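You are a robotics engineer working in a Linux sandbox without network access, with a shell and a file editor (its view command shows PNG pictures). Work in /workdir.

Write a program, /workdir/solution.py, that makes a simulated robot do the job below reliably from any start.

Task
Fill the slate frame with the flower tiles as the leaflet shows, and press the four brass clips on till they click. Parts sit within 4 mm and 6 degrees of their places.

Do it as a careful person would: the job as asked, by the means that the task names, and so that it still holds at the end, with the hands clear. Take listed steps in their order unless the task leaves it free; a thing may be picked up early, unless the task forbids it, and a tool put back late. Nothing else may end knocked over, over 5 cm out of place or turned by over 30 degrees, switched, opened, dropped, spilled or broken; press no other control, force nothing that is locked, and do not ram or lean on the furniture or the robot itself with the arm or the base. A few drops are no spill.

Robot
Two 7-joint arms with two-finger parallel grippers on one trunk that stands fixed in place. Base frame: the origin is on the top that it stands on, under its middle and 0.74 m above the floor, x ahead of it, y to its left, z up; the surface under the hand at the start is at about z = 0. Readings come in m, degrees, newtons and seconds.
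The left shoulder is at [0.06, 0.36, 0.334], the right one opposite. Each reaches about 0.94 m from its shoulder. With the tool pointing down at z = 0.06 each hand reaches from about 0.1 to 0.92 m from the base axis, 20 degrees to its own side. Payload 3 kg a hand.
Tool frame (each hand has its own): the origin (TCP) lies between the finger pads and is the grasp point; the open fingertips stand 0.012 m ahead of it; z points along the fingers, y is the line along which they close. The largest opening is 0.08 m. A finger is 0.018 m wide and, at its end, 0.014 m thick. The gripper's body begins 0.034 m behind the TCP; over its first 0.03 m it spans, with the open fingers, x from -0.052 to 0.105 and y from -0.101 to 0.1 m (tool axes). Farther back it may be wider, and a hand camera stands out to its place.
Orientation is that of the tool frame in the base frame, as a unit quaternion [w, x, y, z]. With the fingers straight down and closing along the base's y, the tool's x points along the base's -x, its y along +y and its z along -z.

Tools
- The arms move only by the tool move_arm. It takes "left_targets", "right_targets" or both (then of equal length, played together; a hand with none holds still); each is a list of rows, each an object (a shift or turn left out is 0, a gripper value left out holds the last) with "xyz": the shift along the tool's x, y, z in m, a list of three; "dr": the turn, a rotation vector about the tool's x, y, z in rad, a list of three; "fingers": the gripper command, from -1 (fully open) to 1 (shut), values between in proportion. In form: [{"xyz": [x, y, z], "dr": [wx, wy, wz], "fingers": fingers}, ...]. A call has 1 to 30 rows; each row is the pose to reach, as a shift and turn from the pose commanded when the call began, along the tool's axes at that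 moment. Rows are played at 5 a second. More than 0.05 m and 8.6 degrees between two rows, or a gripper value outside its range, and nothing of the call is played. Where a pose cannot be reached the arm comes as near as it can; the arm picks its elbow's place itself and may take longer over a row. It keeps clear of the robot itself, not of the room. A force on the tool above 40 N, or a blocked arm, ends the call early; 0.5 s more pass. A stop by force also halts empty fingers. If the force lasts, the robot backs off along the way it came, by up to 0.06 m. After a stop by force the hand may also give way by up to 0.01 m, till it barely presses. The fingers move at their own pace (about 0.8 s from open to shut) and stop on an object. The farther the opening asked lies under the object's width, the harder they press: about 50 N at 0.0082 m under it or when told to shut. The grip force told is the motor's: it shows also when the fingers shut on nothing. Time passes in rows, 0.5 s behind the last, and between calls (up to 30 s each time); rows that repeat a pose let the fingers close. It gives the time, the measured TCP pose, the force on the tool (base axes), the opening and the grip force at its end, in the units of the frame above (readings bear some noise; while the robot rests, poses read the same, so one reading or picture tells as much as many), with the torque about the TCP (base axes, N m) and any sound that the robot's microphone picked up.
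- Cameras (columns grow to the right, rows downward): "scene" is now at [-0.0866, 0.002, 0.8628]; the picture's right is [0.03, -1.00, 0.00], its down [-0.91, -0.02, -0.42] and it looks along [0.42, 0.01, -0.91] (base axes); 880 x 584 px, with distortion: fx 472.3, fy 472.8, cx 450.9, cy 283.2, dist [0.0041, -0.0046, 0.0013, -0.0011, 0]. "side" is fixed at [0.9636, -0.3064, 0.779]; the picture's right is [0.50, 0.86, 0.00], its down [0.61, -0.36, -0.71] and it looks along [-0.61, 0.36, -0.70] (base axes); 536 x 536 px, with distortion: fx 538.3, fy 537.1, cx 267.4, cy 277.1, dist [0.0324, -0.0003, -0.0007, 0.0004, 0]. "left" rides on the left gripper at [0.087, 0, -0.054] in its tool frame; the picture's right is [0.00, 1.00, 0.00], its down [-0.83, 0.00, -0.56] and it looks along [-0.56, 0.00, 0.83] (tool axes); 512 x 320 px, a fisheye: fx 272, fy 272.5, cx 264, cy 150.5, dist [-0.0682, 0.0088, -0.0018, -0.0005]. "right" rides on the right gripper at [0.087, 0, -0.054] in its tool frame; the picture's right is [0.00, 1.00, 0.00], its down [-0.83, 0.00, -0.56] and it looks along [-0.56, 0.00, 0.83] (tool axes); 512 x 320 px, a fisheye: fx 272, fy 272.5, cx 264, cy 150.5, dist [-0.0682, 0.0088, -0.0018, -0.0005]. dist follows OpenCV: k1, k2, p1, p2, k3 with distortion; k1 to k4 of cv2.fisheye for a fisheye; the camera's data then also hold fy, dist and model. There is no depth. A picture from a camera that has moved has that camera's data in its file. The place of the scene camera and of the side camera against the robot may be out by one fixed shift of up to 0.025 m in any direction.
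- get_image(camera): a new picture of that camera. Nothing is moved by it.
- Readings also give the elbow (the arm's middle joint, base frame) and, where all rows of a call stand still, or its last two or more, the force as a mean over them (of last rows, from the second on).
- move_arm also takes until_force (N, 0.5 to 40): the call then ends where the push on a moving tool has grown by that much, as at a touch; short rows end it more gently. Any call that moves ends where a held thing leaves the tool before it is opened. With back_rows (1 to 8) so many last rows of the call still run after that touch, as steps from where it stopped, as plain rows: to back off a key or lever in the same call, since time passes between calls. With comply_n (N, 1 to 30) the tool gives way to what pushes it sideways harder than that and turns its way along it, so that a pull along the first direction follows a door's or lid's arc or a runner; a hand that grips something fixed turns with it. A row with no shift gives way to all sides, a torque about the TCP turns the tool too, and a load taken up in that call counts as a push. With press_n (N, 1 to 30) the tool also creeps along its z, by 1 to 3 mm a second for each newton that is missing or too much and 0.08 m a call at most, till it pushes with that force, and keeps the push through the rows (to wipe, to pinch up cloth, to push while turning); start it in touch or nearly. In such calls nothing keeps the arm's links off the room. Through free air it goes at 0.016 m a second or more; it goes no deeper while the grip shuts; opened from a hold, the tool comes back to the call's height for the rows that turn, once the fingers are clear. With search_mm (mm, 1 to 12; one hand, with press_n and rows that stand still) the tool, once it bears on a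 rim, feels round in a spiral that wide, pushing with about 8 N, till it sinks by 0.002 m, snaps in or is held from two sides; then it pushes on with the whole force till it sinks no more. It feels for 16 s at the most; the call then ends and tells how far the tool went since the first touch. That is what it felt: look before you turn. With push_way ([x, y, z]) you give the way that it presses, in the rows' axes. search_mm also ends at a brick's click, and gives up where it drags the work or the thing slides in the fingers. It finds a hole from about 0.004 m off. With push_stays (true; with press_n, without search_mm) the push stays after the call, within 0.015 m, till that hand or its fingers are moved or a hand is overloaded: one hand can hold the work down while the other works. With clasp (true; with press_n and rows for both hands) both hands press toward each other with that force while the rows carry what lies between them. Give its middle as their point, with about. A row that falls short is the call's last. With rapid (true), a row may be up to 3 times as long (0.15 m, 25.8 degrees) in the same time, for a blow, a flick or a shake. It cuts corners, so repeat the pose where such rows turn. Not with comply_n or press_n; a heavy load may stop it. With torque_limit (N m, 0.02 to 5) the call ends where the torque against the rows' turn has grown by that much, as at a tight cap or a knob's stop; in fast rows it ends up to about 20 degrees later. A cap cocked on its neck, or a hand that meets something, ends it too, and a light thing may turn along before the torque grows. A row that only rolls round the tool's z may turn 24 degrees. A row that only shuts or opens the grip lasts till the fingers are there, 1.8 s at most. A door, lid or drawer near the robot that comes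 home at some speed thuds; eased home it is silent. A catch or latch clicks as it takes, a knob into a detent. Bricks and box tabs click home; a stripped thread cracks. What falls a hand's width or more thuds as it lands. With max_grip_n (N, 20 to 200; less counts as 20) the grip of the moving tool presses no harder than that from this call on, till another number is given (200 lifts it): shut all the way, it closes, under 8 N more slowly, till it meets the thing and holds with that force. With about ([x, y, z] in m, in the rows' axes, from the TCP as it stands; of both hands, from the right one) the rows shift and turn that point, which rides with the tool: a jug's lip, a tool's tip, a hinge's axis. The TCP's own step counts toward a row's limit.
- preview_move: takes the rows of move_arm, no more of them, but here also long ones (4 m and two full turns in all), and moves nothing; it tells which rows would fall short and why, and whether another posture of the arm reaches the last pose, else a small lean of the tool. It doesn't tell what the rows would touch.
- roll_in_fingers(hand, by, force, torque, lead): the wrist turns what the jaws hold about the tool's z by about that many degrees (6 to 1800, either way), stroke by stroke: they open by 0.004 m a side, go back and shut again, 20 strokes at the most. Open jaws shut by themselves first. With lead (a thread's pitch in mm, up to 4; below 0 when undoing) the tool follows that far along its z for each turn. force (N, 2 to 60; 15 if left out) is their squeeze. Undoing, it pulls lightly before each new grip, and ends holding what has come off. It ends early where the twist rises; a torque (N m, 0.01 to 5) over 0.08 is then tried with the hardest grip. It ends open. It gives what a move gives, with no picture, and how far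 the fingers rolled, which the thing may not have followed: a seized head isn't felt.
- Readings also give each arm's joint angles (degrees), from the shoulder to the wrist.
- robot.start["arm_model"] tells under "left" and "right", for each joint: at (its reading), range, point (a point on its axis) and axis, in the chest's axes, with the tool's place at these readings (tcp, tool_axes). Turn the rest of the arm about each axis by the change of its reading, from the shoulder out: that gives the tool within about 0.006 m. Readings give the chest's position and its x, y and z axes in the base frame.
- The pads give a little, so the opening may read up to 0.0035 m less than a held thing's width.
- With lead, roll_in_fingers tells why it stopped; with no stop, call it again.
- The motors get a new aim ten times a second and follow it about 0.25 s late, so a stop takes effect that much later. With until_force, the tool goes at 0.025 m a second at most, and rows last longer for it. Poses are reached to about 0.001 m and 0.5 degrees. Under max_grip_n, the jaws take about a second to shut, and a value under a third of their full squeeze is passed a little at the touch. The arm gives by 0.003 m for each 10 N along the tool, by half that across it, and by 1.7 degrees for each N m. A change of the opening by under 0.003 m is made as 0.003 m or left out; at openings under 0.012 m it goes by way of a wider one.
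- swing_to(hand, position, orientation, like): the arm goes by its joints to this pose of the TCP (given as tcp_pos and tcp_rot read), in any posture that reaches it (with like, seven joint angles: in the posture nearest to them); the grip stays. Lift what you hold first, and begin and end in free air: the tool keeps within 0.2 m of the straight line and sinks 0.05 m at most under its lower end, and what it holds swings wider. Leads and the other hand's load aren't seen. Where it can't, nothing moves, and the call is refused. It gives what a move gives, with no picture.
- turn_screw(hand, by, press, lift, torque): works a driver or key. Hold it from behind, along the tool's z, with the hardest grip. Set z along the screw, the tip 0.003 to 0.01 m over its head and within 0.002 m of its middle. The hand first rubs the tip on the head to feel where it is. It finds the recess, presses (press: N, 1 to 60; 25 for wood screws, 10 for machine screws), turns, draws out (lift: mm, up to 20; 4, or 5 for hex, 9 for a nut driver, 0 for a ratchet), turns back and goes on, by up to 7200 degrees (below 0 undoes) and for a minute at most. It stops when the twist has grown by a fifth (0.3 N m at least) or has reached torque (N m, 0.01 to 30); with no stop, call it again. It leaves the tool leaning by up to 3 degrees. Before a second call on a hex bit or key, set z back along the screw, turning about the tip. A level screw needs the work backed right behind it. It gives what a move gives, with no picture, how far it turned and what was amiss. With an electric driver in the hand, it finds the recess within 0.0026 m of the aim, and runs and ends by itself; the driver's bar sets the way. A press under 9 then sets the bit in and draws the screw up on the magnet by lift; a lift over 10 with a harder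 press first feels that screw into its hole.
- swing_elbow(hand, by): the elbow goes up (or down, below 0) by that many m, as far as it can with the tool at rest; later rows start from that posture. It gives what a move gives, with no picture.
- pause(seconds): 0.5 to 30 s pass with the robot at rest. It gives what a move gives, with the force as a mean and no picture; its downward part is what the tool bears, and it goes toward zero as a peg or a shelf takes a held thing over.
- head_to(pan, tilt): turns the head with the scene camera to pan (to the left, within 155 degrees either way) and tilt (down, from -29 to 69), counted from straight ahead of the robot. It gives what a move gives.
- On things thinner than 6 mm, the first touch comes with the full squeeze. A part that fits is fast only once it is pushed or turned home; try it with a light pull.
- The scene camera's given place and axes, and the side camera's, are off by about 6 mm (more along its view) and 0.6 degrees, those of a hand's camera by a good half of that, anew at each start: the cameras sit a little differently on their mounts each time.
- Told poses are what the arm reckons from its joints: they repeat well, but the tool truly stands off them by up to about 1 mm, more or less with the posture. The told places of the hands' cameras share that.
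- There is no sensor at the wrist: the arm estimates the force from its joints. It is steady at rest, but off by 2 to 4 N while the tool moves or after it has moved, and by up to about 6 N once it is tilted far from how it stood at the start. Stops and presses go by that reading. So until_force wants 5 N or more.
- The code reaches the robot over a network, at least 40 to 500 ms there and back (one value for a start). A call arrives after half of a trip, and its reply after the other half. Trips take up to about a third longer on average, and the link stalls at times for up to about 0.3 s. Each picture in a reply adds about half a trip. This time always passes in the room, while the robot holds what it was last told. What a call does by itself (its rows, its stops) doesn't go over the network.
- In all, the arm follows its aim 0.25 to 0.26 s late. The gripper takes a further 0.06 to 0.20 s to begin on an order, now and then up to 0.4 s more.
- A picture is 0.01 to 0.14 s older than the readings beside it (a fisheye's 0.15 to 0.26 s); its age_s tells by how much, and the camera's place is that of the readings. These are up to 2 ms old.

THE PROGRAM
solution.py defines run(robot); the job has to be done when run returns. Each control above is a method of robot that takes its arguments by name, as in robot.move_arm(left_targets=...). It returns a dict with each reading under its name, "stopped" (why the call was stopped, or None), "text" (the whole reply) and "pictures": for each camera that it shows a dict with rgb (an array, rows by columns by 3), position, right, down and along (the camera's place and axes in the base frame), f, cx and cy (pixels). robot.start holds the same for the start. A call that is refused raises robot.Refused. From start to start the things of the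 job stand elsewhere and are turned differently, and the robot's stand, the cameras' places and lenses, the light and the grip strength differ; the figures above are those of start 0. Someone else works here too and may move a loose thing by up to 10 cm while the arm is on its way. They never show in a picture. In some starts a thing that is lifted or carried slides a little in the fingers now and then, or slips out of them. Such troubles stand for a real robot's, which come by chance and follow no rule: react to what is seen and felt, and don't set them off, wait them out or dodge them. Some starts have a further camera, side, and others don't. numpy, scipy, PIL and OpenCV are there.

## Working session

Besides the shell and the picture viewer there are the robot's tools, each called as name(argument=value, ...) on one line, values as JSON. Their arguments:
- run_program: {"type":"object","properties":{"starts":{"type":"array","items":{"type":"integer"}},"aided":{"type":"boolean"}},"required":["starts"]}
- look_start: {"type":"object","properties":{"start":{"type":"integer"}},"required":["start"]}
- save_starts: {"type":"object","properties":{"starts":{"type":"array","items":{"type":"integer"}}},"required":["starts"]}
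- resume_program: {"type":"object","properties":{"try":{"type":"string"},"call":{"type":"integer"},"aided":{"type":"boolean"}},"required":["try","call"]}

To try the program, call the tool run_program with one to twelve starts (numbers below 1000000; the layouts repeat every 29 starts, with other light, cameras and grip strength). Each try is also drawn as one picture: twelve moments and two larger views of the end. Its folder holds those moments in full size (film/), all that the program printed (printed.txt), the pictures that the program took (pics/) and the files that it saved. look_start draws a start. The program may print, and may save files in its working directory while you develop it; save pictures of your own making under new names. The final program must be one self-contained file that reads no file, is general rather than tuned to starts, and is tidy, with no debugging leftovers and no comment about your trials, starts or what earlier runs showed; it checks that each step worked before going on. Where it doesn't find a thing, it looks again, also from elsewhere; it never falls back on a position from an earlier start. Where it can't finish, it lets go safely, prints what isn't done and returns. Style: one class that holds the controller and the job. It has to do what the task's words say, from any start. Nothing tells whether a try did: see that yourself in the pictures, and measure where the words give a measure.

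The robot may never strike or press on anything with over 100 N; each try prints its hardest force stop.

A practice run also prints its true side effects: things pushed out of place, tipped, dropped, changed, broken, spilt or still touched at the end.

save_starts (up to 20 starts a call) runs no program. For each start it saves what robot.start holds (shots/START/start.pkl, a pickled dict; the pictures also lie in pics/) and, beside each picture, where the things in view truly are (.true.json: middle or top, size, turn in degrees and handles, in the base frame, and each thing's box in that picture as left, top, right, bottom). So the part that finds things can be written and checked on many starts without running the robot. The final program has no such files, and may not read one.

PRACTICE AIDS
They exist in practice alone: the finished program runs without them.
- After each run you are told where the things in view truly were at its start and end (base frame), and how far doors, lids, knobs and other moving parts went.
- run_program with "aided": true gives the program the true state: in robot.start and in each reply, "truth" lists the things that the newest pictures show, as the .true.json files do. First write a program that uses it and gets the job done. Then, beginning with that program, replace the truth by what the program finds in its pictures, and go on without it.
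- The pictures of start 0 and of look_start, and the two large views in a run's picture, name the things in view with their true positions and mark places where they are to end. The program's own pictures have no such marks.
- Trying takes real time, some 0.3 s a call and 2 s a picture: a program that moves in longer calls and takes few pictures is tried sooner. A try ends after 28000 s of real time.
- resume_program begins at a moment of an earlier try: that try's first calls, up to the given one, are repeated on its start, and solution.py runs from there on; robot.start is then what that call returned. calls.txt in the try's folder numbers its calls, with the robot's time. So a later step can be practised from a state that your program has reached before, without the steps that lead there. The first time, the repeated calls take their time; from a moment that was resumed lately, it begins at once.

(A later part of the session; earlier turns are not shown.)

```bash
cd /workdir && cat src/c_arm.py src/d_control.py
```

```text
# ---------------------------------------------------------------------------------- the arms

def make_arm(model, chest):
    axes = np.array(model["axis"])
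    return SimpleNamespace(rest=np.radians(model["at"]), limits=np.radians(model["range"]),
                           points=np.array(model["point"]) + chest,
                           axes=axes / np.linalg.norm(axes, axis=1)[:, None],
                           tool=pose(np.array(model["tcp"]) + chest, np.array(model["tool_axes"]).T))


def forward(arm, angles):
    """The tool's pose, and a point and the direction of each joint's axis."""
    rotation, shift, points, axes = np.eye(3), np.zeros(3), [], []
    for point, axis, change in zip(arm.points, arm.axes, angles - arm.rest):
        points.append(rotation @ point + shift)
        axes.append(rotation @ axis)
        rotation = rotation @ turn(axis * change)
        shift = points[-1] - rotation @ point
    return pose(shift, rotation) @ arm.tool, np.array(points), np.array(axes)


def posture(arm, target):
    """Joint angles that reach a tool pose with the elbow up and the arm little twisted, or None."""
    way = target[:2, 3] - arm.points[0, :2]
    angles = np.radians([0., 10, 0, 130, 0, 40, 0])
    angles[0] = np.arctan2(way[1], way[0]) * arm.axes[0, 2]
    roll = np.radians(yaw_of(inverse(forward(arm, angles)[0]) @ target)) * (arm.axes[6] @ arm.tool[:3, 2])
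    middle = arm.limits[6].mean()
    angles[6] = (roll - middle + np.pi) % (2 * np.pi) - np.pi + middle
    twists = [2, 4]
    for _ in range(25):
        tool, points, axes = forward(arm, angles)
        error = np.r_[target[:3, 3] - tool[:3, 3],
                      .3 * cv2.Rodrigues(target[:3, :3] @ tool[:3, :3].T)[0].ravel()]
        left, values, right = np.linalg.svd(np.vstack([np.cross(axes, tool[:3, 3] - points).T, .3 * axes.T]))
        step = right[:6].T @ (values / (values ** 2 + 1e-5) * (error @ left))
        idle = right[6]
        step -= idle * (idle[twists] @ (angles + step)[twists]) / (idle[twists] @ idle[twists] + .02)
        if np.linalg.norm(error) < 3e-4 and np.abs(step).max() < .02:
            return angles if joint_room(arm, angles) > .03 else None
        angles = angles + step * min(1, .4 / np.abs(step).max())
    return None


def joint_room(arm, angles):
    return min((angles - arm.limits[:, 0]).min(), (arm.limits[:, 1] - angles).min())


def links(arm, angles):
    """The tool's pose and the arm's links as capsules (end, end, radius), from the wrist inward."""
    tool, points, axes = forward(arm, angles)
    shoulder, elbow, wrist = points[0], points[3], points[4]
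    return tool, [(*apply(tool, [(0, 0, -.11), (0, 0, -.24)]), .055), (wrist, points[6], .06),
                  (elbow, wrist, .075), (elbow - .06 * axes[3], elbow + .06 * axes[3], .065),
                  (shoulder, elbow, .07), (shoulder - .065 * axes[1], shoulder + .065 * axes[1], .062),
                  *foot_of(arm)]


def foot_of(arm):
    foot = arm.points[0] * [1, 1, 0]
    return [(foot, foot + .25 * UP, .06), (foot, foot + .03 * UP, .07)]


def other_hand(hand):
    return HANDS[1 - HANDS.index(hand)]


def gripper_blocks(opening):
    """The gripper as boxes (least corner, greatest corner) in the tool's axes; the fingers come last."""
    half = opening / 2
    blocks = [((-.023, -.103, -.06), (.023, .103, -.034)), ((-.032, -.107, -.125), (.032, .107, -.06)),
              ((-.054, -.019, -.084), (0, .019, -.043)), ((0, -.017, -.105), (.116, .017, -.048))]
    for side in (-1, 1):
        for x, thick, back, front in ((.011, .026, -.034, -.014), (.009, .019, -.014, 0), (.009, .014, 0, FINGER_TIP)):
            near, far = sorted((side * half, side * (half + thick)))
            blocks.append(((-x, near, back), (x, far, front)))
    return np.array(blocks)


def balls(start, end, radius, spacing=.02):
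    """A capsule as rows of x, y, z and radius."""
    count = int(np.linalg.norm(np.subtract(end, start)) / spacing) + 2
    return np.c_[np.linspace(start, end, count), np.full(count, radius)]


def part_balls(name, place):
    """A part as rows of x, y, z and radius."""
    if name == "clip":
        local = np.array([(0, 0, .008, .011), (0, 0, -.003, BRIM_RADIUS)])
    elif name == "frame":
        rim = at_height(rectangle(FRAME_HALF - .006), RIM - .006)
        local = np.vstack([balls(rim[i - 1], rim[i], .007, .008) for i in range(4)]
                          + [(*pin, PIN_TOP - .003, .004) for pin in PINS])
    else:
        rim = at_height(shrunk(OUTLINES[name], .004), .004)
        local = np.vstack([balls(rim[i - 1], rim[i], .005, .01) for i in range(4)]
                          + [(0, 0, TILE_HEIGHT - .011, FLOWER_RADIUS)])
    return np.c_[apply(place, local[:, :3]), local[:, 3]]


def block_distance(blocks, points):
    """Each point's distance from the nearest of some boxes."""
    beyond = np.maximum(blocks[:, :1] - points, points - blocks[:, 1:])
    return np.linalg.norm(np.maximum(beyond, 0), axis=2).min(0)


class Setback(Exception):
    """A step didn't work; the job looks again and tries anew."""


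class TileFitter:
    """Drives the two arms and does the job."""

    def __init__(self, robot):
        self.robot = robot
        self.readings = dict(robot.start)
        chest = np.array(robot.start["chest position"])
        self.arms = {hand: make_arm(robot.start["arm_model"][hand], chest) for hand in HANDS}
        self.told_mounts = {hand: inverse(self.tool(hand)) @ camera_pose(robot.start["pictures"][hand])
                            for hand in HANDS}
        self.mount_errors = {hand: np.zeros(6) for hand in HANDS}
        self.aims = {hand: self.tool(hand) for hand in HANDS}
        self.woods = {}
        self.leaflet = level((.52, 0, 0))
        self.parts = {}
        self.fitted = []
        self.load = None
        self.failed = defaultdict(list)
        self.frame_axis = np.zeros(3)
        self.extra_room = 0.
        self.drags = 0
        self.goes = Counter()
        self.ready = self.in_doubt = False

    # ------------------------------------------------------------------------------ readings

    def tool(self, hand):
        w, x, y, z = self.readings[hand + "_tcp_rot"]
        return pose(self.readings[hand + "_tcp_pos"], Rotation.from_quat([x, y, z, w]).as_matrix())

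    def angles(self, hand):
        return np.radians(self.readings[hand + "_joint angles"])

    def opening(self, hand):
        return self.readings[hand + "_grip_width"]

    def is_squeezing(self, hand):
        return self.readings[hand + "_grasp_force"] > 5

    def look(self, hand):
        picture = self.robot.get_image(camera=hand)["pictures"][hand]
        return make_view(hand, picture, self.told_mounts[hand], self.mount_errors[hand], self.opening(hand))

    # ------------------------------------------------------------------------------ moves

    def play(self, hand, rows, **options):
        reply = self.robot.move_arm(**{hand + "_targets": rows}, **options)
        self.readings.update(reply)
        if self.load and reply.get("heard") in ("snap", "click"):
            self.load.clicked = True
        if reply["stopped"] or "press_n" in options:
            self.aims[hand] = self.tool(hand)
        return reply

    def move(self, hand, target, pace=.02, **options):
        """A short straight move, pace metres a row."""
        step, self.aims[hand] = difference(self.aims[hand], target), target
        count = int(np.clip(np.ceil(max(np.linalg.norm(step[:3]) / pace, np.linalg.norm(step[3:]) / .1)), 1, 30))
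        rows = [{"xyz": list(step[:3] * i / count), "dr": list(step[3:] * i / count)}
                for i in range(1, count + 1)]
        return self.play(hand, rows, **options)

    def set_fingers(self, hand, opening, **options):
        self.play(hand, [{"fingers": 1 - 2 * opening / FULL_OPENING}] * 3, **options)

    def swing_leg(self, hand, target, angles):
        """Go to a pose by the joints; tell whether the robot took the way."""
        x, y, z, w = Rotation.from_matrix(target[:3, :3]).as_quat()
        try:
            self.readings.update(self.robot.swing_to(hand=hand, position=list(target[:3, 3]),
                                                     orientation=[w, x, y, z], like=list(np.degrees(angles))))
        except self.robot.Refused:
            return False
        return True

    def swing(self, hand, target, angles, splits=5):
        """Like swing_leg, in legs so straight that the robot doesn't choose a way of its own."""
        middle = (self.angles(hand) + angles) / 2
        halfway = forward(self.arms[hand], middle)[0]
        bulge = np.linalg.norm((halfway - (self.tool(hand) + target) / 2)[:3, 3])
        if bulge > .13 or not self.swing_leg(hand, target, angles):
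            if np.abs(angles - middle).max() > .12:
                return (splits > 0 and self.swing(hand, halfway, middle, splits - 1)
                        and self.swing(hand, target, angles, splits - 1))
            if not self.can_reach(hand, target, straight=True):
                return False
            self.move(hand, target)
        self.aims[hand] = target
        if np.linalg.norm(self.tool(hand)[:3, 3] - target[:3, 3]) > .004:
            self.aims[hand] = self.tool(hand)
            self.check_grip()
            raise Setback("the arm was stopped on its way")
        return True

    # ------------------------------------------------------------------------------ room to move

    def obstacles(self, hand, without=(), other_angles=None):
        """The post, the other arm and the parts as balls."""
        other = other_hand(hand)
        tool, capsules = links(self.arms[other], self.angles(other) if other_angles is None else other_angles)
        capsules += [(*apply(tool, [(x, -.07, -.07), (x, .07, -.07)]), .06) for x in (0, .06)]
        return np.vstack([balls(start, end, radius + .045) for start, end, radius in capsules]
                         + [balls(*capsule) for capsule in [*POST, *foot_of(self.arms[hand])]]
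                         + [part_balls(kind_of(name), place) for name, place in self.parts.items()
                            if name not in without])

    def load_balls(self, hand):
        """What a hand holds, as balls in the tool's axes."""
        return part_balls(kind_of(self.load.name), self.load.held) if self.load and self.load.hand == hand else ()

    def clearance(self, hand, angles, obstacles, opening, load=()):
        """How near the arm, and the balls of a load in the tool's axes, come to anything."""
        tool, capsules = links(self.arms[hand], angles)
        centres, radii = obstacles[:, :3], obstacles[:, 3]
        blocks = gripper_blocks(opening)
        local = apply(inverse(tool), centres)
        gaps = [(block_distance(blocks, local) - radii).min()]
        gaps += [(segment_distance(centres, start, end) - radii).min() - radius
                 for start, end, radius in capsules[:2]]
        far = np.linalg.norm(centres[:, :2] - self.arms[hand].points[0, :2], axis=1) > .1
        gaps += [(segment_distance(centres[far], start, end) - radii[far]).min() - radius
                 for start, end, radius in capsules[2:4]]
        corners = apply(tool, np.array([list(product(*block.T)) for block in blocks]))
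        gaps.append(corners[:-6, :, 2].min() - BOARD_TOP)
        rounded = [np.c_[corners.reshape(-1, 3), np.zeros(8 * len(blocks))], balls(*capsules[0], 1.)]
        if len(load):
            gaps.append((cdist(load[:, :3], local) - load[:, 3:] - radii).min())
            rounded.append(np.c_[apply(tool, load[:, :3]), load[:, 3]])
        rounded = np.vstack(rounded)
        x, _, z = apply(inverse(self.leaflet), rounded[:, :3]).T
        before = (LEAFLET_SLOPE * z - x) / np.hypot(1, LEAFLET_SLOPE)
        gaps.append((np.maximum(before, z - LEAFLET_TOP) - rounded[:, 3]).min())
        return min(gaps)

    def detours(self, hand, start, target):
        """Lists of stops between two tool poses, the shortest first."""
        foot = self.arms[hand].points[0] * [1, 1, 0]
        yield []
        for rise in (.025, .06, .12):
            yield [raised(start, rise)]
            yield [raised(target, rise)]
            yield [raised(start, rise), raised(target, rise)]
        for y, rise in product((0., .5 * foot[1]), (0., .06, .14)):
            yaws = np.unique([heading(start), heading(target)])
            for middle in (pose((.38, y, .22), pointing(yaw)) for yaw in yaws):
                yield [raised(start, rise), middle, raised(target, rise)] if rise else [middle]
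        for radius, rise in product((.36, .43, .3), (.03, .1, .2)):
            stops = []
            for end in (start, target):
                way = (end[:3, 3] - foot) * [1, 1, 0]
                stops.append(pose(foot + radius * way / np.linalg.norm(way) + UP * (end[2, 3] + rise),
                                  pointing(heading(end))))
            yield stops[:1]
            yield stops[1:]
            yield stops
            yield [raised(start, rise), *stops, raised(target, rise)]

    def clear_ways(self, hand, target):
        """Ways to a tool pose that keep clear of everything known, each a list of poses with their postures."""
        arm, opening, obstacles = self.arms[hand], self.opening(hand), self.obstacles(hand)
        load = self.load_balls(hand)

        def room(angles):
            return self.clearance(hand, angles, obstacles, opening, load)

        first, last = self.angles(hand), posture(arm, target)
        if last is None:
            return
        ends = np.array([self.tool(hand)[:3, 3], target[:3, 3]])
        at_ends = np.array([min(.7 * room(first), room(first) - .001), .7 * room(last)])

        def is_clear(angles):
            spot = forward(arm, angles)[0][:3, 3]
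            needed = min(.015, *(at_ends + .1 * np.maximum(np.linalg.norm(ends - spot, axis=1) - .04, 0)))
            return spot[2] > ends[:, 2].min() - .012 and room(angles) >= needed

        for stops in self.detours(hand, self.tool(hand), target):
            postures = [first] + [posture(arm, stop) for stop in stops] + [last]
            if any(angles is None for angles in postures):
                continue
            way = [angles for a, b in zip(postures, postures[1:])
                   for angles in np.linspace(a, b, int(np.abs(b - a)[:4].max() / .04 + np.abs(b - a).max() / .2) + 3)]
            if all(map(is_clear, way)):
                yield list(zip([*stops, target], postures[1:]))

    def travel(self, hand, target):
        """Swing the arm to a tool pose by the first clear way that the robot takes."""
        for refused in (0, 1, 2, 4, 7, 11):
            way = next(islice(self.clear_ways(hand, target), refused, None), None)
            if way is None:
                break
            if all(self.swing(hand, *leg) for leg in way):
                return
        raise Setback("no clear way was found")

    def can_reach(self, hand, target, straight=False):
        """Whether the robot itself finds a clear posture for a tool pose, or a straight way there."""
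        step = difference(self.aims[hand], target)
        text = self.robot.preview_move(**{hand + "_targets": [{"xyz": list(step[:3]), "dr": list(step[3:])}]})["text"]
        return "every row is in reach" in text or not straight and "another posture of the arm reaches" in text

    def lift(self, hand):
        self.move(hand, lifted(self.aims[hand], self.load_balls(hand)), .008)

    def parking(self, hand):
        """A pose out to the side, where the arm's shoulder is turned edge on to the frame."""
        foot = self.arms[hand].points[0] * [1, 1, 0]
        yaw = 130 * np.sign(foot[1])
        return pose(apply(level(foot, yaw), [.41, 0, .26]), pointing(yaw))

    def park(self, hand):
        if np.linalg.norm(difference(self.tool(hand), self.parking(hand))) > .05:
            self.travel(hand, self.parking(hand))
```

```bash
cd /workdir && cat src/e_look.py
```

```text
    def take_turn(self, hand):
        """Get the other arm out of this one's way."""
        self.park(other_hand(hand))

    # ------------------------------------------------------------------------------ looking

    def gaze(self, hand, targets):
        """A picture from the first of some tool poses that the arm gets to, as a list of one or none."""
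        for target in targets:
            angles = posture(self.arms[hand], target)
            if angles is None or self.clearance(hand, angles, self.obstacles(hand), self.opening(hand),
                                                self.load_balls(hand)) < .015:
                continue
            try:
                self.travel(hand, target)
            except Setback:
                continue
            return [self.look(hand)]
        return []

    def others(self, name):
        """The tiles and clips that may hide some of a part."""
        found = [(kind_of(other), place) for other, place in self.parts.items() if other not in (name, "frame")]
        if self.load and self.load.name != name:
            found.append((kind_of(self.load.name), self.tool(self.load.hand) @ self.load.held))
        return found

    def bears(self, place):
        """Whether there may be something at a level place to lie on."""
        if "frame" not in self.parts:
            return True
        spot = (inverse(self.parts["frame"]) @ place)[:3, 3]
        beside = outside(OUTLINES["frame"], spot)
        if place[2, 3] < BOARD_TOP + FLOOR / 2:
            return beside > .005
        return beside < 0 and (place[2, 3] > BOARD_TOP + FLOOR + .001
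                               or any(outside(CELLS[name], spot) < 0 for name in self.missing(TILE_ORDER)))

    def settled(self, views, name, guess):
        """A part's fit from a rough guess. If it seems to lie flat, it is put on the nearest surface."""
        kind = kind_of(name)
        others = [(other, place) for other, place in self.others(name) if .025 < apart(place, guess) < .2]
        tilting = .15 * (not is_flat(guess))
        spread = {"frame": (.01, .01, .003, .05, .05, .05), "clip": (.006, .006, .008, tilting, tilting, 0)}.get(
            kind, (.006, .006, .008, .15, .15, .1))
        found = fit(views, kind, guess, spread, (9, 5, 3, 2), others)
        eye, origin = views[-1].camera[:3, 3], found.pose[:3, 3]
        places = [level(eye + (origin - eye) * (eye[2] - z) / (eye[2] - origin[2]), yaw_of(found.pose))
                  for z in sorted(SURFACES, key=lambda z: abs(z - origin[2]))]
        places = [place for place in places if kind == "frame" or self.bears(place)]
        if places and tilt_of(found.pose) < (3 if kind == "frame" else 7):
            flat = fit(views, kind, places[0], np.multiply(spread, (1, 1, 0, 0, 0, 1)), (4, 2, 2), others)
            if flat.support > found.support - .2:
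                return flat
        return found

    def mapped(self, view):
        """A picture's top view and the masks of the surfaces in it."""
        if not hasattr(view, "flat"):
            view.flat = top_view(view)
            if view.hand not in self.woods:
                self.woods[view.hand] = wood_tint(view.flat)
            view.masks = surfaces(view.flat, self.woods[view.hand])
        return view.flat, view.masks

    def recognise(self, view, name):
        """What a picture shows that is shaped and coloured like a part, as fits with a merit."""
        found = []
        for poses in sightings(*self.mapped(view), kind_of(name))[:6 if kind_of(name) == "clip" else 3]:
            x, y, _ = poses[0][0][:3, 3]
            if not (.08 < x < self.leaflet[0, 3] + .01 and abs(y) < .7):
                continue
            for guess, misfit in poses:
                if misfit < min(poses[0][1] + .0007, .006):
                    result = self.settled([view], name, guess)
                    result.merit = result.support - 100 * misfit - .2 * slant(view, guess)
                    result.eye = view.camera[:3, 3]
                    found += [result] * bool(result.support > .5 and self.is_new(name, result))
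        return sorted(found, key=lambda result: -result.merit)

    def overview(self, hand, shift):
        """Pictures straight down on this hand's half of the board."""
        self.take_turn(hand)
        self.set_fingers(hand, 0.)
        side, views = np.sign(self.arms[hand].points[0, 1]), []
        for y in (.39, .13):
            views += self.gaze(hand, [pose((x + shift[0], side * y + shift[1], .3), pointing(0, 32)) for x in (.37, .41)])
        return views[::-1]

    def survey(self, names):
        """Find parts on the board, looking from other places too while some are missing."""
        views = []
        for shift in ((0, 0), (-.04, .08), (.03, -.08)):
            views += [view for hand in HANDS for view in self.overview(hand, shift)]
            feet = [x for view in views for x in leaflet_foot(*self.mapped(view))]
            if len(feet) > 50:
                self.leaflet = level((np.median(feet), 0, 0))
            self.parts = {name: place for name, place in self.parts.items() if name not in names}
            seen = {kind: [found for view in views for found in self.recognise(view, kind)]
                    for kind in set(map(kind_of, names))}
            for name in names:
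                self.pick_sighting(name, seen[kind_of(name)], views)
            if all(name in self.parts for name in names):
                break
        self.pair_clips()

    def pick_sighting(self, name, sightings, views):
        """Note the place of a part: of the sightings like the best one, that which all the views bear out best."""
        rivals = []
        for sighting in sorted(sightings, key=lambda sighting: -sighting.merit):
            near = sorted((view for view in views if slant(view, sighting.pose) < 1.2),
                          key=lambda view: -slant(view, sighting.pose))
            if self.is_new(name, sighting) and len(rivals) < 8 and all(apart(sighting.pose, rival.pose) < .03 for rival in rivals[:1]):
                found = self.settled(near, name, sighting.pose) if near else sighting
                found.eye = sighting.eye
                rivals += [found] * self.is_new(name, found)
        if rivals:
            self.parts[name] = max(rivals, key=lambda rival: rival.support + .1 * is_flat(rival.pose)).pose

    def is_new(self, name, found):
        """Whether the line of sight to a sighting misses all the other tiles and clips that are known."""
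        beyond = 2 * found.pose[:3, 3] - found.eye
        return name == "frame" or all(
            segment_distance(apply(place, np.outer((0, grip_of(other).height), UP)), found.eye, beyond).min() > .017
            for other, place in self.others(name))

    def pair_clips(self):
        """Name the loose clips after the free pins, the nearest pairs first."""
        names = self.missing(CLIPS) if "frame" in self.parts else []
        loose = {name: self.parts.pop(name) for name in names if name in self.parts}
        for name, old in sorted(product(names, loose), key=lambda pair: apart(self.goal(pair[0]), loose[pair[1]])):
            if name not in self.parts and old in loose:
                self.parts[name] = loose.pop(old)

    def look_round(self, hand, place, heights=(.15, .19), leans=(10, 25)):
        """Pictures of a place from all the sides that the hand can turn to."""
        self.take_turn(hand)
        centre, foot = place[:3, 3], self.arms[hand].points[0]
        bearing, views = np.arctan2(centre[1] - foot[1], centre[0] - foot[0]), []
        for offset in (-80, -10, 60, 130, 185):
            yaw = bearing - np.radians(offset) * np.sign(foot[1])
            views += self.gaze(hand, [
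                pose(centre + turn(UP * yaw) @ [.02, 0, 0] + turn(UP * bearing) @ [out, 0, height],
                     pointing(np.degrees(yaw), lean))
                for height, out, lean in product(heights, (0, .05, -.05), leans)])
        return views

    def examine(self, name):
        """Look at a clip closely from several sides, to tell which way up it lies."""
        place = self.parts[name]
        hand = min(HANDS, key=lambda hand: abs(apart(place, pose(self.arms[hand].points[0])) - .45))
        self.set_fingers(hand, FULL_OPENING)
        views = self.look_round(hand, place, (.08, .11), (0, 15))
        del self.parts[name]
        self.pick_sighting(name, [found for view in views for found in self.recognise(view, name)
                                  if apart(found.pose, place) < .04], views)

    def calibrate(self, hand):
        """Learn how the camera sits on the hand from pictures of the frame, and return them."""
        views = self.look_round(hand, self.parts["frame"])
        frame = self.parts["frame"]
        frame = pose([*frame[:2, 3], BOARD_TOP], frame[:3, :3])
        found = fit(views, "frame", frame, (.01, .01, .0005, .05, .05, .05), (14, 8, 4, 2.5, 2.5),
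                    self.others("frame"), mount_spread=(.004,) * 3 + (.008,) * 3)
        if len(views) < 3 or found.support < .45:
            raise Setback("the frame wasn't seen well enough")
        self.mount_errors[hand] = difference(pose(), nudged(nudged(pose(), self.mount_errors[hand]), found.mount))
        self.place_frame(found.pose)
        for view in views:
            view.camera = nudged(view.camera, found.mount)
        return views

    def place_frame(self, frame):
        """Note where the frame is, the same way round as before; what is fitted to it goes with it."""
        self.parts["frame"] = frame @ level((0, 0, 0), 180 * (frame[:3, 0] @ self.frame_axis < 0))
        self.frame_axis = self.parts["frame"][:3, 0]
        self.parts.update({name: self.goal(name) for name in self.fitted})

    def follow_frame(self, view):
        """Bring the frame's place up to date from a close picture, or else look for it from above."""
        last = self.parts["frame"]
        spread, others = np.array([.002, .002, 0, 0, 0, .01]), self.others("frame")
        found = fit([view], "frame", last, spread, (5, 3, 2, 2), others)
        if found.support < .65:
            shifted = fit([view], "frame", last, 4 * spread, (20, 12, 6, 3, 2), others)
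            found = shifted if shifted.support > .75 else found
        if found.support > .45:
            return self.place_frame(found.pose)
        self.ready = False
        self.lift(view.hand)
        for above in self.gaze(view.hand, [pose((x, last[1, 3], .3), pointing(0, 32)) for x in (.37, .41)]):
            for found in self.recognise(above, "frame")[:1]:
                self.place_frame(found.pose)
        raise Setback("the frame isn't where it was")
```

```bash
cd /workdir && head -c 29000 src/f_job.py
```

```text
    # ------------------------------------------------------------------------------ planning

    def ease(self, hand, tool, obstacles, opening):
        """How much room the arm has at a tool pose and on the ways in and out; below zero if none."""
        arm, room = self.arms[hand], .03
        for stop in [tool, backed(tool, HOVER)] + [lifted(tool)] * bool(tilt_of(tool) < 160):
            angles = posture(arm, stop)
            if angles is None:
                return -1.
            room = min(room, self.clearance(hand, angles, obstacles, opening), .08 * joint_room(arm, angles))
            if room < 0:
                break
        return room / (1 + .3 * angles[4] ** 2)

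    def surroundings(self, hand, *names):
        """The obstacles that a hand meets when it handles some parts, with the other arm parked."""
        other = other_hand(hand)
        return self.obstacles(hand, names, posture(self.arms[other], self.parking(other)))

    def holds(self, name, place, ways, opening, without=()):
        """The ease of those ways (hand, yaw, lean) to hold a part at a place that leave room."""
        obstacles = {hand: self.surroundings(hand, name, *without) for hand in HANDS}
        eases = {way: self.ease(way[0], place @ grasp(name, *way[1:]), obstacles[way[0]], opening) for way in ways}
        return {way: ease for way, ease in eases.items() if ease > .002}

    def choose(self, name, eases, least=0.):
        """The easiest way that the robot can reach, shunning those near one that has failed."""
        def merit(way):
            failures = sum(.5 + (abs((way[1] - yaw + 180) % 360 - 180) < 25)
                           for hand, yaw, _ in self.failed[name] if hand == way[0])
            return eases[way] * .5 ** failures / (1 + abs(way[2]) / 30)

        if max(map(merit, eases), default=0) <= least:
            return None
        for way in sorted(eases, key=merit, reverse=True)[:50]:
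            hand, tool = way[0], self.parts[name] @ grasp(name, *way[1:])
            self.take_turn(hand)
            if self.can_reach(hand, tool) and any(self.clear_ways(hand, backed(tool, HOVER))):
                return way
        return None

    def goal(self, name):
        if name in CELLS:
            return self.parts["frame"] @ pose([*KNOBS[name], FLOOR])
        return self.parts["frame"] @ pose([*PINS[CLIPS.index(name)], RIM])

    def direct_ways(self, name, place, at_goal):
        """The ways to take a part from a place that also serve at its goal, and leave room enough."""
        if name in CLIPS:
            eases = self.holds(name, place, product({way[0] for way in at_goal}, YAWS, [0]), CLIP_GRIP.approach)
        else:
            eases = self.holds(name, place, at_goal, TILE_GRIP.approach)
            eases = {way: 1.5 / (1 / ease + 1 / at_goal[way]) for way, ease in eases.items()}
        return {way: ease for way, ease in eases.items() if ease > .004}

    def goal_ways(self, name):
        """The ease of the ways to hold a part at its goal."""
        ways, opening = list(product(HANDS, YAWS, [0])), grip_of(name).release
        eases = self.holds(name, self.goal(name), ways, opening)
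        if eases:
            return eases
        if not self.holds(name, self.goal(name), ways, opening, without=self.missing()):
            self.extra_room += max(0., -self.shortfall(self.parts["frame"])) + .01
            self.ready = False
        raise Setback("no hand has room at the frame")

    def plan(self, name, at_goal):
        """A way to take a part: one that also serves at its goal, or else one that leans as little as will do."""
        place, eases = self.parts[name], {}
        way = is_flat(place) and self.choose(name, self.direct_ways(name, place, at_goal), .002)
        for leans in LEANS:
            if not way:
                eases.update(self.holds(name, place, product(HANDS, YAWS, leans), grip_of(name).approach))
                way = self.choose(name, eases, .005 * (leans is not LEANS[-1]))
        if not way:
            del self.parts[name]
            raise Setback("no hand has room to take it")
        return way

    def free_spot(self, grip, at_goal):
        """A pose on the board to set the load down at with a grip, so that it can be taken anew for its goal."""
        hand, name = self.load.hand, self.load.name
        frame, foot = self.parts["frame"], self.leaflet[0, 3]
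        spots = np.array(list(product(foot - np.arange(.06, .29, .02), frame[1, 3] + np.arange(-.3, .31, .02))))
        things = np.vstack([part_balls(kind_of(other), place) for other, place in self.parts.items()])
        room = (cdist(spots, things[:, :2]) - things[:, 3]).min(1) - np.linalg.norm(OUTLINES[kind_of(name)], axis=1).max()
        room[outside(OUTLINES["frame"], apply(inverse(frame), at_height(spots, 0.))) < 0] = -1
        unsure = (np.linalg.norm(spots - self.load.origin[:2, 3], axis=1) < .06) * (not is_flat(self.load.origin))
        obstacles = self.obstacles(hand)
        for i in np.argsort(.04 * np.abs(spots[:, 1]) + .02 * unsure - np.minimum(room, .025))[:60]:
            if room[i] < .004:
                continue
            places = [level([*spots[i], BOARD_TOP], yaw) for yaw in YAWS[::2]]
            eases = [self.ease(hand, place @ grip, obstacles, grip_of(name).release) for place in places]
            for j in np.argsort(eases)[::-1][:4]:
                tool = places[j] @ grip
                if (eases[j] > .006 and self.direct_ways(name, places[j], at_goal) and self.can_reach(hand, tool)
                        and any(self.clear_ways(hand, lifted(tool, self.load_balls(hand))))):
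                    return places[j]
        raise Setback("no free spot was found on the board")

    # ------------------------------------------------------------------------------ handling

    def find_again(self, name, views):
        """Bring a part's place up to date from close pictures."""
        last = self.parts[name]
        found = self.settled(views, name, last)
        if len(views) == 1 or found.support < .7:
            found = max([found, *self.recognise(views[-1], name)],
                        key=lambda result: result.support + .08 * (result is found))
        if found.support < .5:
            del self.parts[name]
            raise Setback("it isn't where it was")
        self.parts[name] = found.pose
        if apart(last, found.pose) > .015:
            raise Setback("it lies otherwise than was thought")

    def take(self, name, hand, grip):
        """Grasp a part."""
        self.set_fingers(hand, grip_of(name).approach)
        self.travel(hand, backed(self.parts[name] @ grip, HOVER))
        views = []
        for back in (.032, 0):
            views.append(self.look(hand))
            self.find_again(name, views)
            tool = self.parts[name] @ grip
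            if (np.linalg.norm(difference(self.aims[hand], tool)[3:]) > .3
                    or self.ease(hand, tool, self.obstacles(hand, [name]), self.opening(hand)) < -.001):
                raise Setback("it lies otherwise than was thought")
            self.move(hand, backed(tool, back), .005, until_force=TOUCH + 3)
            if np.linalg.norm(difference(self.tool(hand), backed(tool, back))[:3]) > .003:
                raise Setback("the fingers didn't get to it")
        self.set_fingers(hand, 0.)
        narrowest, widest = grip_of(name).widths
        if not (narrowest < self.opening(hand) < widest and self.is_squeezing(hand)):
            raise Setback("the grasp missed")
        place = self.parts.pop(name)
        held = inverse(self.tool(hand)) @ place
        held[1, 3] -= apply(held, UP * grip_of(name).height)[1]
        self.load = SimpleNamespace(name=name, hand=hand, held=held, width=self.opening(hand), origin=place,
                                    clings=False, clicked=False)
        seen, support = self.measure_load(self.look(hand), (.0015, .001, 0, 0, 0, .04), (8, 4, 2, 2))
        if support > .45:
            self.load.held = seen

    def is_fast(self):
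        """Whether the load holds on to the frame against a light pull."""
        hand, start = self.load.hand, self.tool(self.load.hand)
        if outside(OUTLINES["frame"], (inverse(self.parts["frame"]) @ start)[:3, 3]) > 0:
            return False
        self.move(hand, raised(start, .0035), .001)
        rise = self.tool(hand)[2, 3] - start[2, 3]
        self.move(hand, start, .002)
        return rise < .0015

    def check_grip(self):
        if self.load and (self.opening(self.load.hand) < self.load.width / 2 or not self.is_squeezing(self.load.hand)):
            self.load = None
            raise Setback("it slipped out of the fingers")

    def measure_load(self, view, spread, reaches):
        """How the load sits in the hand by a picture, and how well that is supported."""
        self.check_grip()
        found = fit([view], kind_of(self.load.name), view.tool @ self.load.held,
                    np.multiply(spread, [1] * 3 + [self.load.name in CELLS] * 3), reaches, pivot=view.tool)
        return inverse(view.tool) @ found.pose, found.support

    def watch_load(self, view):
        """Follow the load if it has slid in the fingers, as long as it still hangs level."""
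        held, support = self.measure_load(view, (.0005, .0005, .001, 0, .01, .01), (4, 2, 2))
        if support < .8:
            slid = self.measure_load(view, (.0015, .0007, .001, .04, .04, .04), (14, 8, 4, 2))
            if slid[1] > support + .15:
                held, support = slid
        if support < .45:
            raise Setback("it can't be made out in the fingers")
        self.load.held = held
        if 180 - tilt_of(held) > 4:
            raise Setback("it has tipped in the fingers")

    def let_go(self):
        """Open the fingers and lift them off the load, then shut them to feel whether it has come along."""
        load, hand, opening = self.load, self.load.hand, grip_of(self.load.name).release
        place = self.tool(hand) @ load.held
        self.set_fingers(hand, opening)
        if load.clings:
            self.move(hand, raised(self.aims[hand], -.01), .002, until_force=TOUCH + 6)
            self.set_fingers(hand, opening + .016)
        self.move(hand, backed(self.aims[hand], HOVER), .01)
        self.set_fingers(hand, 0.)
        if self.opening(hand) > .005:
            load.clings, load.width = True, self.opening(hand)
            raise Setback("it clings to a finger")
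        self.load, self.parts[load.name] = None, place

    def set_down(self, way, at_goal):
        """Put the load on a free spot of the board."""
        hand, name = self.load.hand, self.load.name
        self.lift(hand)
        self.check_grip()
        grip = grasp(name, way[1], np.clip(way[2], -24, 52))
        spot = self.free_spot(grip, at_goal)
        self.travel(hand, lifted(spot @ grip, self.load_balls(hand)))
        self.check_grip()
        self.move(hand, raised(spot @ grip, .025), .006, until_force=TOUCH)
        self.move(hand, raised(spot @ grip, -.006), .004, until_force=TOUCH)
        self.let_go()
        self.parts[name] = spot

    def turned_goal(self, yaw):
        return self.goal(self.load.name) @ level((0, 0, 0), yaw)

    def insert(self):
        """Put the load in its cell or on its pin."""
        hand, name, yaw = self.load.hand, self.load.name, 0
        self.lift(hand)
        self.check_grip()
        if name in CLIPS:
            obstacles = self.obstacles(hand)
            yaw = max(YAWS, key=lambda yaw: self.ease(
                hand, self.turned_goal(yaw) @ inverse(self.load.held), obstacles, CLIP_GRIP.release))
        goal = self.turned_goal(yaw)
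        self.travel(hand, raised(goal, CARRY_HEIGHT - goal[2, 3]) @ inverse(self.load.held))
        for high in (True, False):
            view = self.look(hand)
            self.check_grip()
            if high:
                self.watch_load(view)
            self.follow_frame(view)
            self.move(hand, raised(self.turned_goal(yaw), .013) @ inverse(self.load.held), .005, until_force=TOUCH)
        self.sink(self.turned_goal(yaw))
        if name in CLIPS:
            self.press_home(hand)

    def sink(self, goal):
        """Lower the load into its goal; where it is held up, press it, and then feel round for the way in."""
        hand, name = self.load.hand, self.load.name
        self.move(hand, raised(goal, -.006) @ inverse(self.load.held), .003, until_force=TOUCH)
        for options in ({"press_n": 14}, {"press_n": 10, "search_mm": 4}, None):
            self.check_grip()
            offset = (self.tool(hand) @ self.load.held - goal)[:3, 3]
            self.robot.say("gap", name, (offset * 1e3).round(1), offset[2])
            if offset[2] < (.002 if name in CELLS else .003) + .0015 * (options is None):
                break
            if options is None:
                raise Setback("it didn't go in")
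            self.play(hand, [{}] * 5, **options)
        if name in CELLS and np.hypot(*offset[:2]) > .003:
            self.move(hand, pose([*-offset[:2], .0005]) @ self.aims[hand], .001, until_force=6)

    def press_home(self, hand):
        """Push the clip in the hand ever harder till it clicks, giving way to the sides."""
        for _ in range(12):
            aside = np.multiply(self.readings[hand + "_contact_force"], (.0001, .0001, 0))
            if self.load.clicked or self.move(hand, pose(aside) @ backed(self.aims[hand], -.002), .001)["stopped"]:
                break
        self.check_grip()
        if not (self.load.clicked or self.is_fast()):
            raise Setback("it didn't click")

    def is_seated(self, name, views, play=.0032):
        """Whether pictures show a tile lying flat in its cell; if they show it well, its place is noted."""
        cell = CELLS[name]
        beside = (cell + np.roll(cell, -1, 0)) / 2 + .005 * side_normals(cell)
        hemmed = [i for i, point in enumerate(beside)
                  if all(outside(CELLS[other], point) > 0 for other in self.missing(TILE_ORDER))]
        spread = np.multiply((.002, .002, .002, .04, .04, .03), (1, 1, *[len(views) > 1] * 3, 1))
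        found = fit(views, name, self.goal(name), spread, others=self.others(name), hemmed=hemmed)
        off = difference(self.goal(name), found.pose)
        self.robot.say("seat" if len(views) == 1 else "check", name, round(found.support, 2), (off * ([1e3] * 3 + [57.3] * 3)).round(1))
        if found.support > .6:
            self.parts[name] = found.pose
        return found.support > .6 and np.hypot(*off[:2]) < play and off[2] < .0028 and np.linalg.norm(off[3:]) < .087

    # ------------------------------------------------------------------------------ the frame

    def shortfall(self, frame):
        """By how much a frame's place is too near to an arm's foot, or so near the board's edge that it may tip."""
        pins = apply(frame, at_height(PINS, RIM))
        goals = apply(frame, at_height([*PINS, *KNOBS.values()], RIM))
        feet = [arm.points[0, :2] for arm in self.arms.values()]
        return self.extra_room + max(ELBOW_ROOM - cdist(goals[:, :2], feet).min(),
                                     self.leaflet[0, 3] - BOARD_DEPTH - (frame[0, 3] + 3 * pins[:, 0].min()) / 4)

    def pulls(self):
        """Straight pulls that bring the frame to a good place, the least first: a pin's number and the frame's end pose."""
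        start, found = self.parts["frame"], []
        loose = [place[:3, 3] for name, place in self.parts.items() if name not in ("frame", *self.fitted)]
        for (number, pin), shift in product(enumerate(PINS), circle(.004, 24)):
            end = start
            for steps in range(50 * (shift @ start[:2, :2] @ pin > 0)):
                end = dragged(end, pin, shift)
                if apply(end, at_height(OUTLINES["frame"], 0.))[:, 0].max() > self.leaflet[0, 3] - .03:
                    break
                if self.shortfall(end) < -.006:
                    shoved = sum(max(0., .035 - outside(OUTLINES["frame"], apply(inverse(end), spot))) for spot in loose)
                    found.append((.004 * steps + .1 * abs(difference(start, end)[5]) + shoved, number, end))
                    break
        return [pull[1:] for pull in sorted(found, key=lambda pull: pull[0])]

    def plan_pull(self):
        """A hand, the tool's pose at a pin or at the clip on it, and its pose at the end of the pull."""
        frame, opening = self.parts["frame"], CLIP_GRIP.approach
        for number, end in self.pulls()[:25]:
            name, grip, options = CLIPS[number], pose([*PINS[number], RIM + CLIP_GRIP.height]), []
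            for hand in HANDS:
                here, there = (self.surroundings(hand, *names) for names in ([name], ["frame", *self.fitted]))
                for yaw in YAWS[::2]:
                    tools = [pose((place @ grip)[:3, 3], pointing(yaw)) for place in (frame, end)]
                    ease = min(self.ease(hand, tools[0], here, opening), self.ease(hand, tools[1], there, opening))
                    across = abs(tools[0][:3, 1] @ (tools[1] - tools[0])[:3, 3]) / apart(*tools)
                    options += [(min(ease, .003) * (1 + across) + ease / 100, hand, tools)] * bool(ease > .001)
            if options:
                _, hand, tools = max(options, key=lambda option: option[0])
                return hand, *(raised(tool, -.0025 * (name not in self.fitted)) for tool in tools)
        raise Setback("it can't be pulled to a better place")

    def pull_frame(self):
        """Take the frame by a pin and slide it to where both the hands and the frame have room."""
        self.drags += 1
        hand, start, end = self.plan_pull()
        frame = self.parts["frame"]
        self.take_turn(hand)
        self.set_fingers(hand, CLIP_GRIP.approach)
        self.travel(hand, raised(start, HOVER))
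        self.follow_frame(self.look(hand))
        start = self.parts["frame"] @ inverse(frame) @ start
        self.move(hand, raised(start, .02), .005, until_force=TOUCH)
        self.move(hand, start, .002, until_force=TOUCH + 3)
        self.set_fingers(hand, 0.)
        if not .002 < self.opening(hand) < CLIP_GRIP.widths[1]:
            raise Setback("the grasp missed the pin")
        while apart(start, end) > .005:
            self.move(hand, end, .0025, until_force=32)
            start = self.tool(hand) if apart(start, self.tool(hand)) > .004 else end
        self.set_fingers(hand, CLIP_GRIP.approach)
        self.lift(hand)

    def prepare(self):
        """Find the frame, learn the cameras on it, get it to a good place and find the parts."""
        self.survey(["frame", *self.missing(TILE_ORDER)])
        if "frame" not in self.parts:
            raise Setback("it wasn't found")
        self.place_frame(self.parts["frame"])
        views = [view for hand in HANDS for view in self.calibrate(hand)]
        frame = self.parts["frame"]
        if self.shortfall(frame) > .005 and self.drags < 6:
            return self.pull_frame()
        evidence = np.mean([fleck_contrast(view, frame) for view in views])
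        self.robot.say("flecks", evidence, yaw_of(frame))
        if evidence + .02 * frame[0, 1] < 0 and not self.fitted:
            self.frame_axis = -self.frame_axis
            self.place_frame(frame)
        self.survey(self.missing())
        self.ready = True

    # ------------------------------------------------------------------------------ the job

    def missing(self, names=TILE_ORDER + CLIPS):
        return [name for name in names if name not in self.fitted]

    def note_fitted(self, name):
        self.parts[name] = self.goal(name)
        self.fitted += self.missing([name])

    def fit_part(self, name):
        """One go at bringing a part to its goal, or to a spot from where the next go can."""
        if name not in self.parts:
            self.survey(self.missing())
        if name in CLIPS and name in self.parts and (self.goes[name] > 1 or not is_flat(self.parts[name])):
            self.examine(name)
        if name not in self.parts:
            self.goes[name] += 2
            raise Setback("it wasn't found")
        at_goal = self.goal_ways(name)
        way = hand, yaw, lean = self.plan(name, at_goal)
        self.robot.say("plan", name, way)
        self.failed[name].append(way)
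        self.take(name, hand, grasp(name, yaw, lean))
        self.failed[name].clear()
        if not self.is_fast():
            serves = way in at_goal or name in CLIPS and lean == 0 and any(hand == other[0] for other in at_goal)
            if not (serves and is_flat(self.load.origin)):
                return self.set_down(way, at_goal)
            try:
                self.insert()
            except Setback as setback:
                if not self.load:
                    raise
                self.note_setback(name, setback)
                return self.set_down(way, at_goal)
        self.finish(name, hand)

    def finish(self, name, hand):
        """Let go of a part in the frame, and check that it is in its place."""
        if name in CLIPS and apart(self.tool(hand), self.goal(name)) < .008:
            self.fitted.append(name)
        self.let_go()
        if name in CELLS:
            view = self.look(hand)
            self.follow_frame(view)
        if not (self.is_seated(name, [view]) if name in CELLS else name in self.fitted):
            raise Setback("it isn't in its place")
        self.note_fitted(name)
        self.in_doubt = name in CELLS and not self.missing(TILE_ORDER)

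    def inspect(self):
        """Look at the frame from all round, and see which tiles are in their cells."""
        hand = HANDS[int(self.parts["frame"][1, 3] < 0)]
        self.set_fingers(hand, FULL_OPENING)
        views = self.look_round(hand, self.parts["frame"])
        if not views:
            raise Setback("the frame can't be looked at")
        self.follow_frame(views[-1])
        pins = [pin for pin, clip in zip(PINS, CLIPS) if clip in self.fitted]
        inside = [name for name in TILE_ORDER if name in self.parts and apart(self.parts[name], self.goal(name)) < .01]
        for name in inside:
            if any(outside(CELLS[name], pin) < BRIM_RADIUS for pin in pins):
                continue
            believed = self.parts[name]
            if self.is_seated(name, views, .0045 if len(inside) == len(CELLS) else .0032):
                self.note_fitted(name)
                continue
            print(f"{name}: it isn't in its place")
            self.fitted = [other for other in self.fitted if other != name]
            if self.parts[name] is believed:
                del self.parts[name]
        self.in_doubt = False

    def get_clear(self):
        """Let go of everything without dropping it, and lift both hands."""
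        for _ in range(4):
            if self.load:
                hand = self.load.hand
                self.move(hand, raised(self.aims[hand], -self.aims[hand][2, 3]), .004, until_force=TOUCH)
                with suppress(Setback):
                    self.let_go()
        self.load = None
        for hand in HANDS:
            if self.tool(hand)[2, 3] < CARRY_HEIGHT + TILE_GRIP.height - .01:
                if self.opening(hand) > .002:
                    self.set_fingers(hand, max(self.opening(hand) + .01 * self.is_squeezing(hand), CLIP_GRIP.release))
                self.move(hand, backed(self.aims[hand], .03), .01)
                self.lift(hand)

    def note_setback(self, label, setback):
        print(f"{label}: {setback}")
        self.in_doubt = True

    def attempt(self, label, step, *arguments):
        """Have a go at a step, and get clear if it fails."""
        self.goes[label] += 1
        try:
            step(*arguments)
        except (Setback, self.robot.Refused, np.linalg.LinAlgError) as setback:
            self.note_setback(label, setback)
            self.get_clear()

    def next_step(self):
        """What to do next, as a label, a method and its arguments; None at the end."""
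        if not self.ready:
            return "frame", self.prepare
        if self.in_doubt and self.fitted and self.goes["inspection"] < GOES_IN_ALL:
            return "inspection", self.inspect
        name = min(self.missing(TILE_ORDER) or self.missing(), default=None,
                   key=lambda name: self.goes[name] // GOES_IN_A_ROW)
        return name and (name, self.fit_part, name)

    def run(self):
        for hand in HANDS:
            self.move(hand, raised(self.tool(hand), max(0, .34 - self.tool(hand)[2, 3])), .04)
        while (step := self.next_step()) and self.goes[step[0]] < GOES_IN_ALL:
            self.attempt(*step)
        for hand in 2 * HANDS:
            self.attempt(f"{hand} arm", self.park, hand)
        print("Not done: " + ", ".join(self.missing()) if self.missing() else "All tiles and clips are fitted.")


def run(robot):
    TileFitter(robot).run()
```

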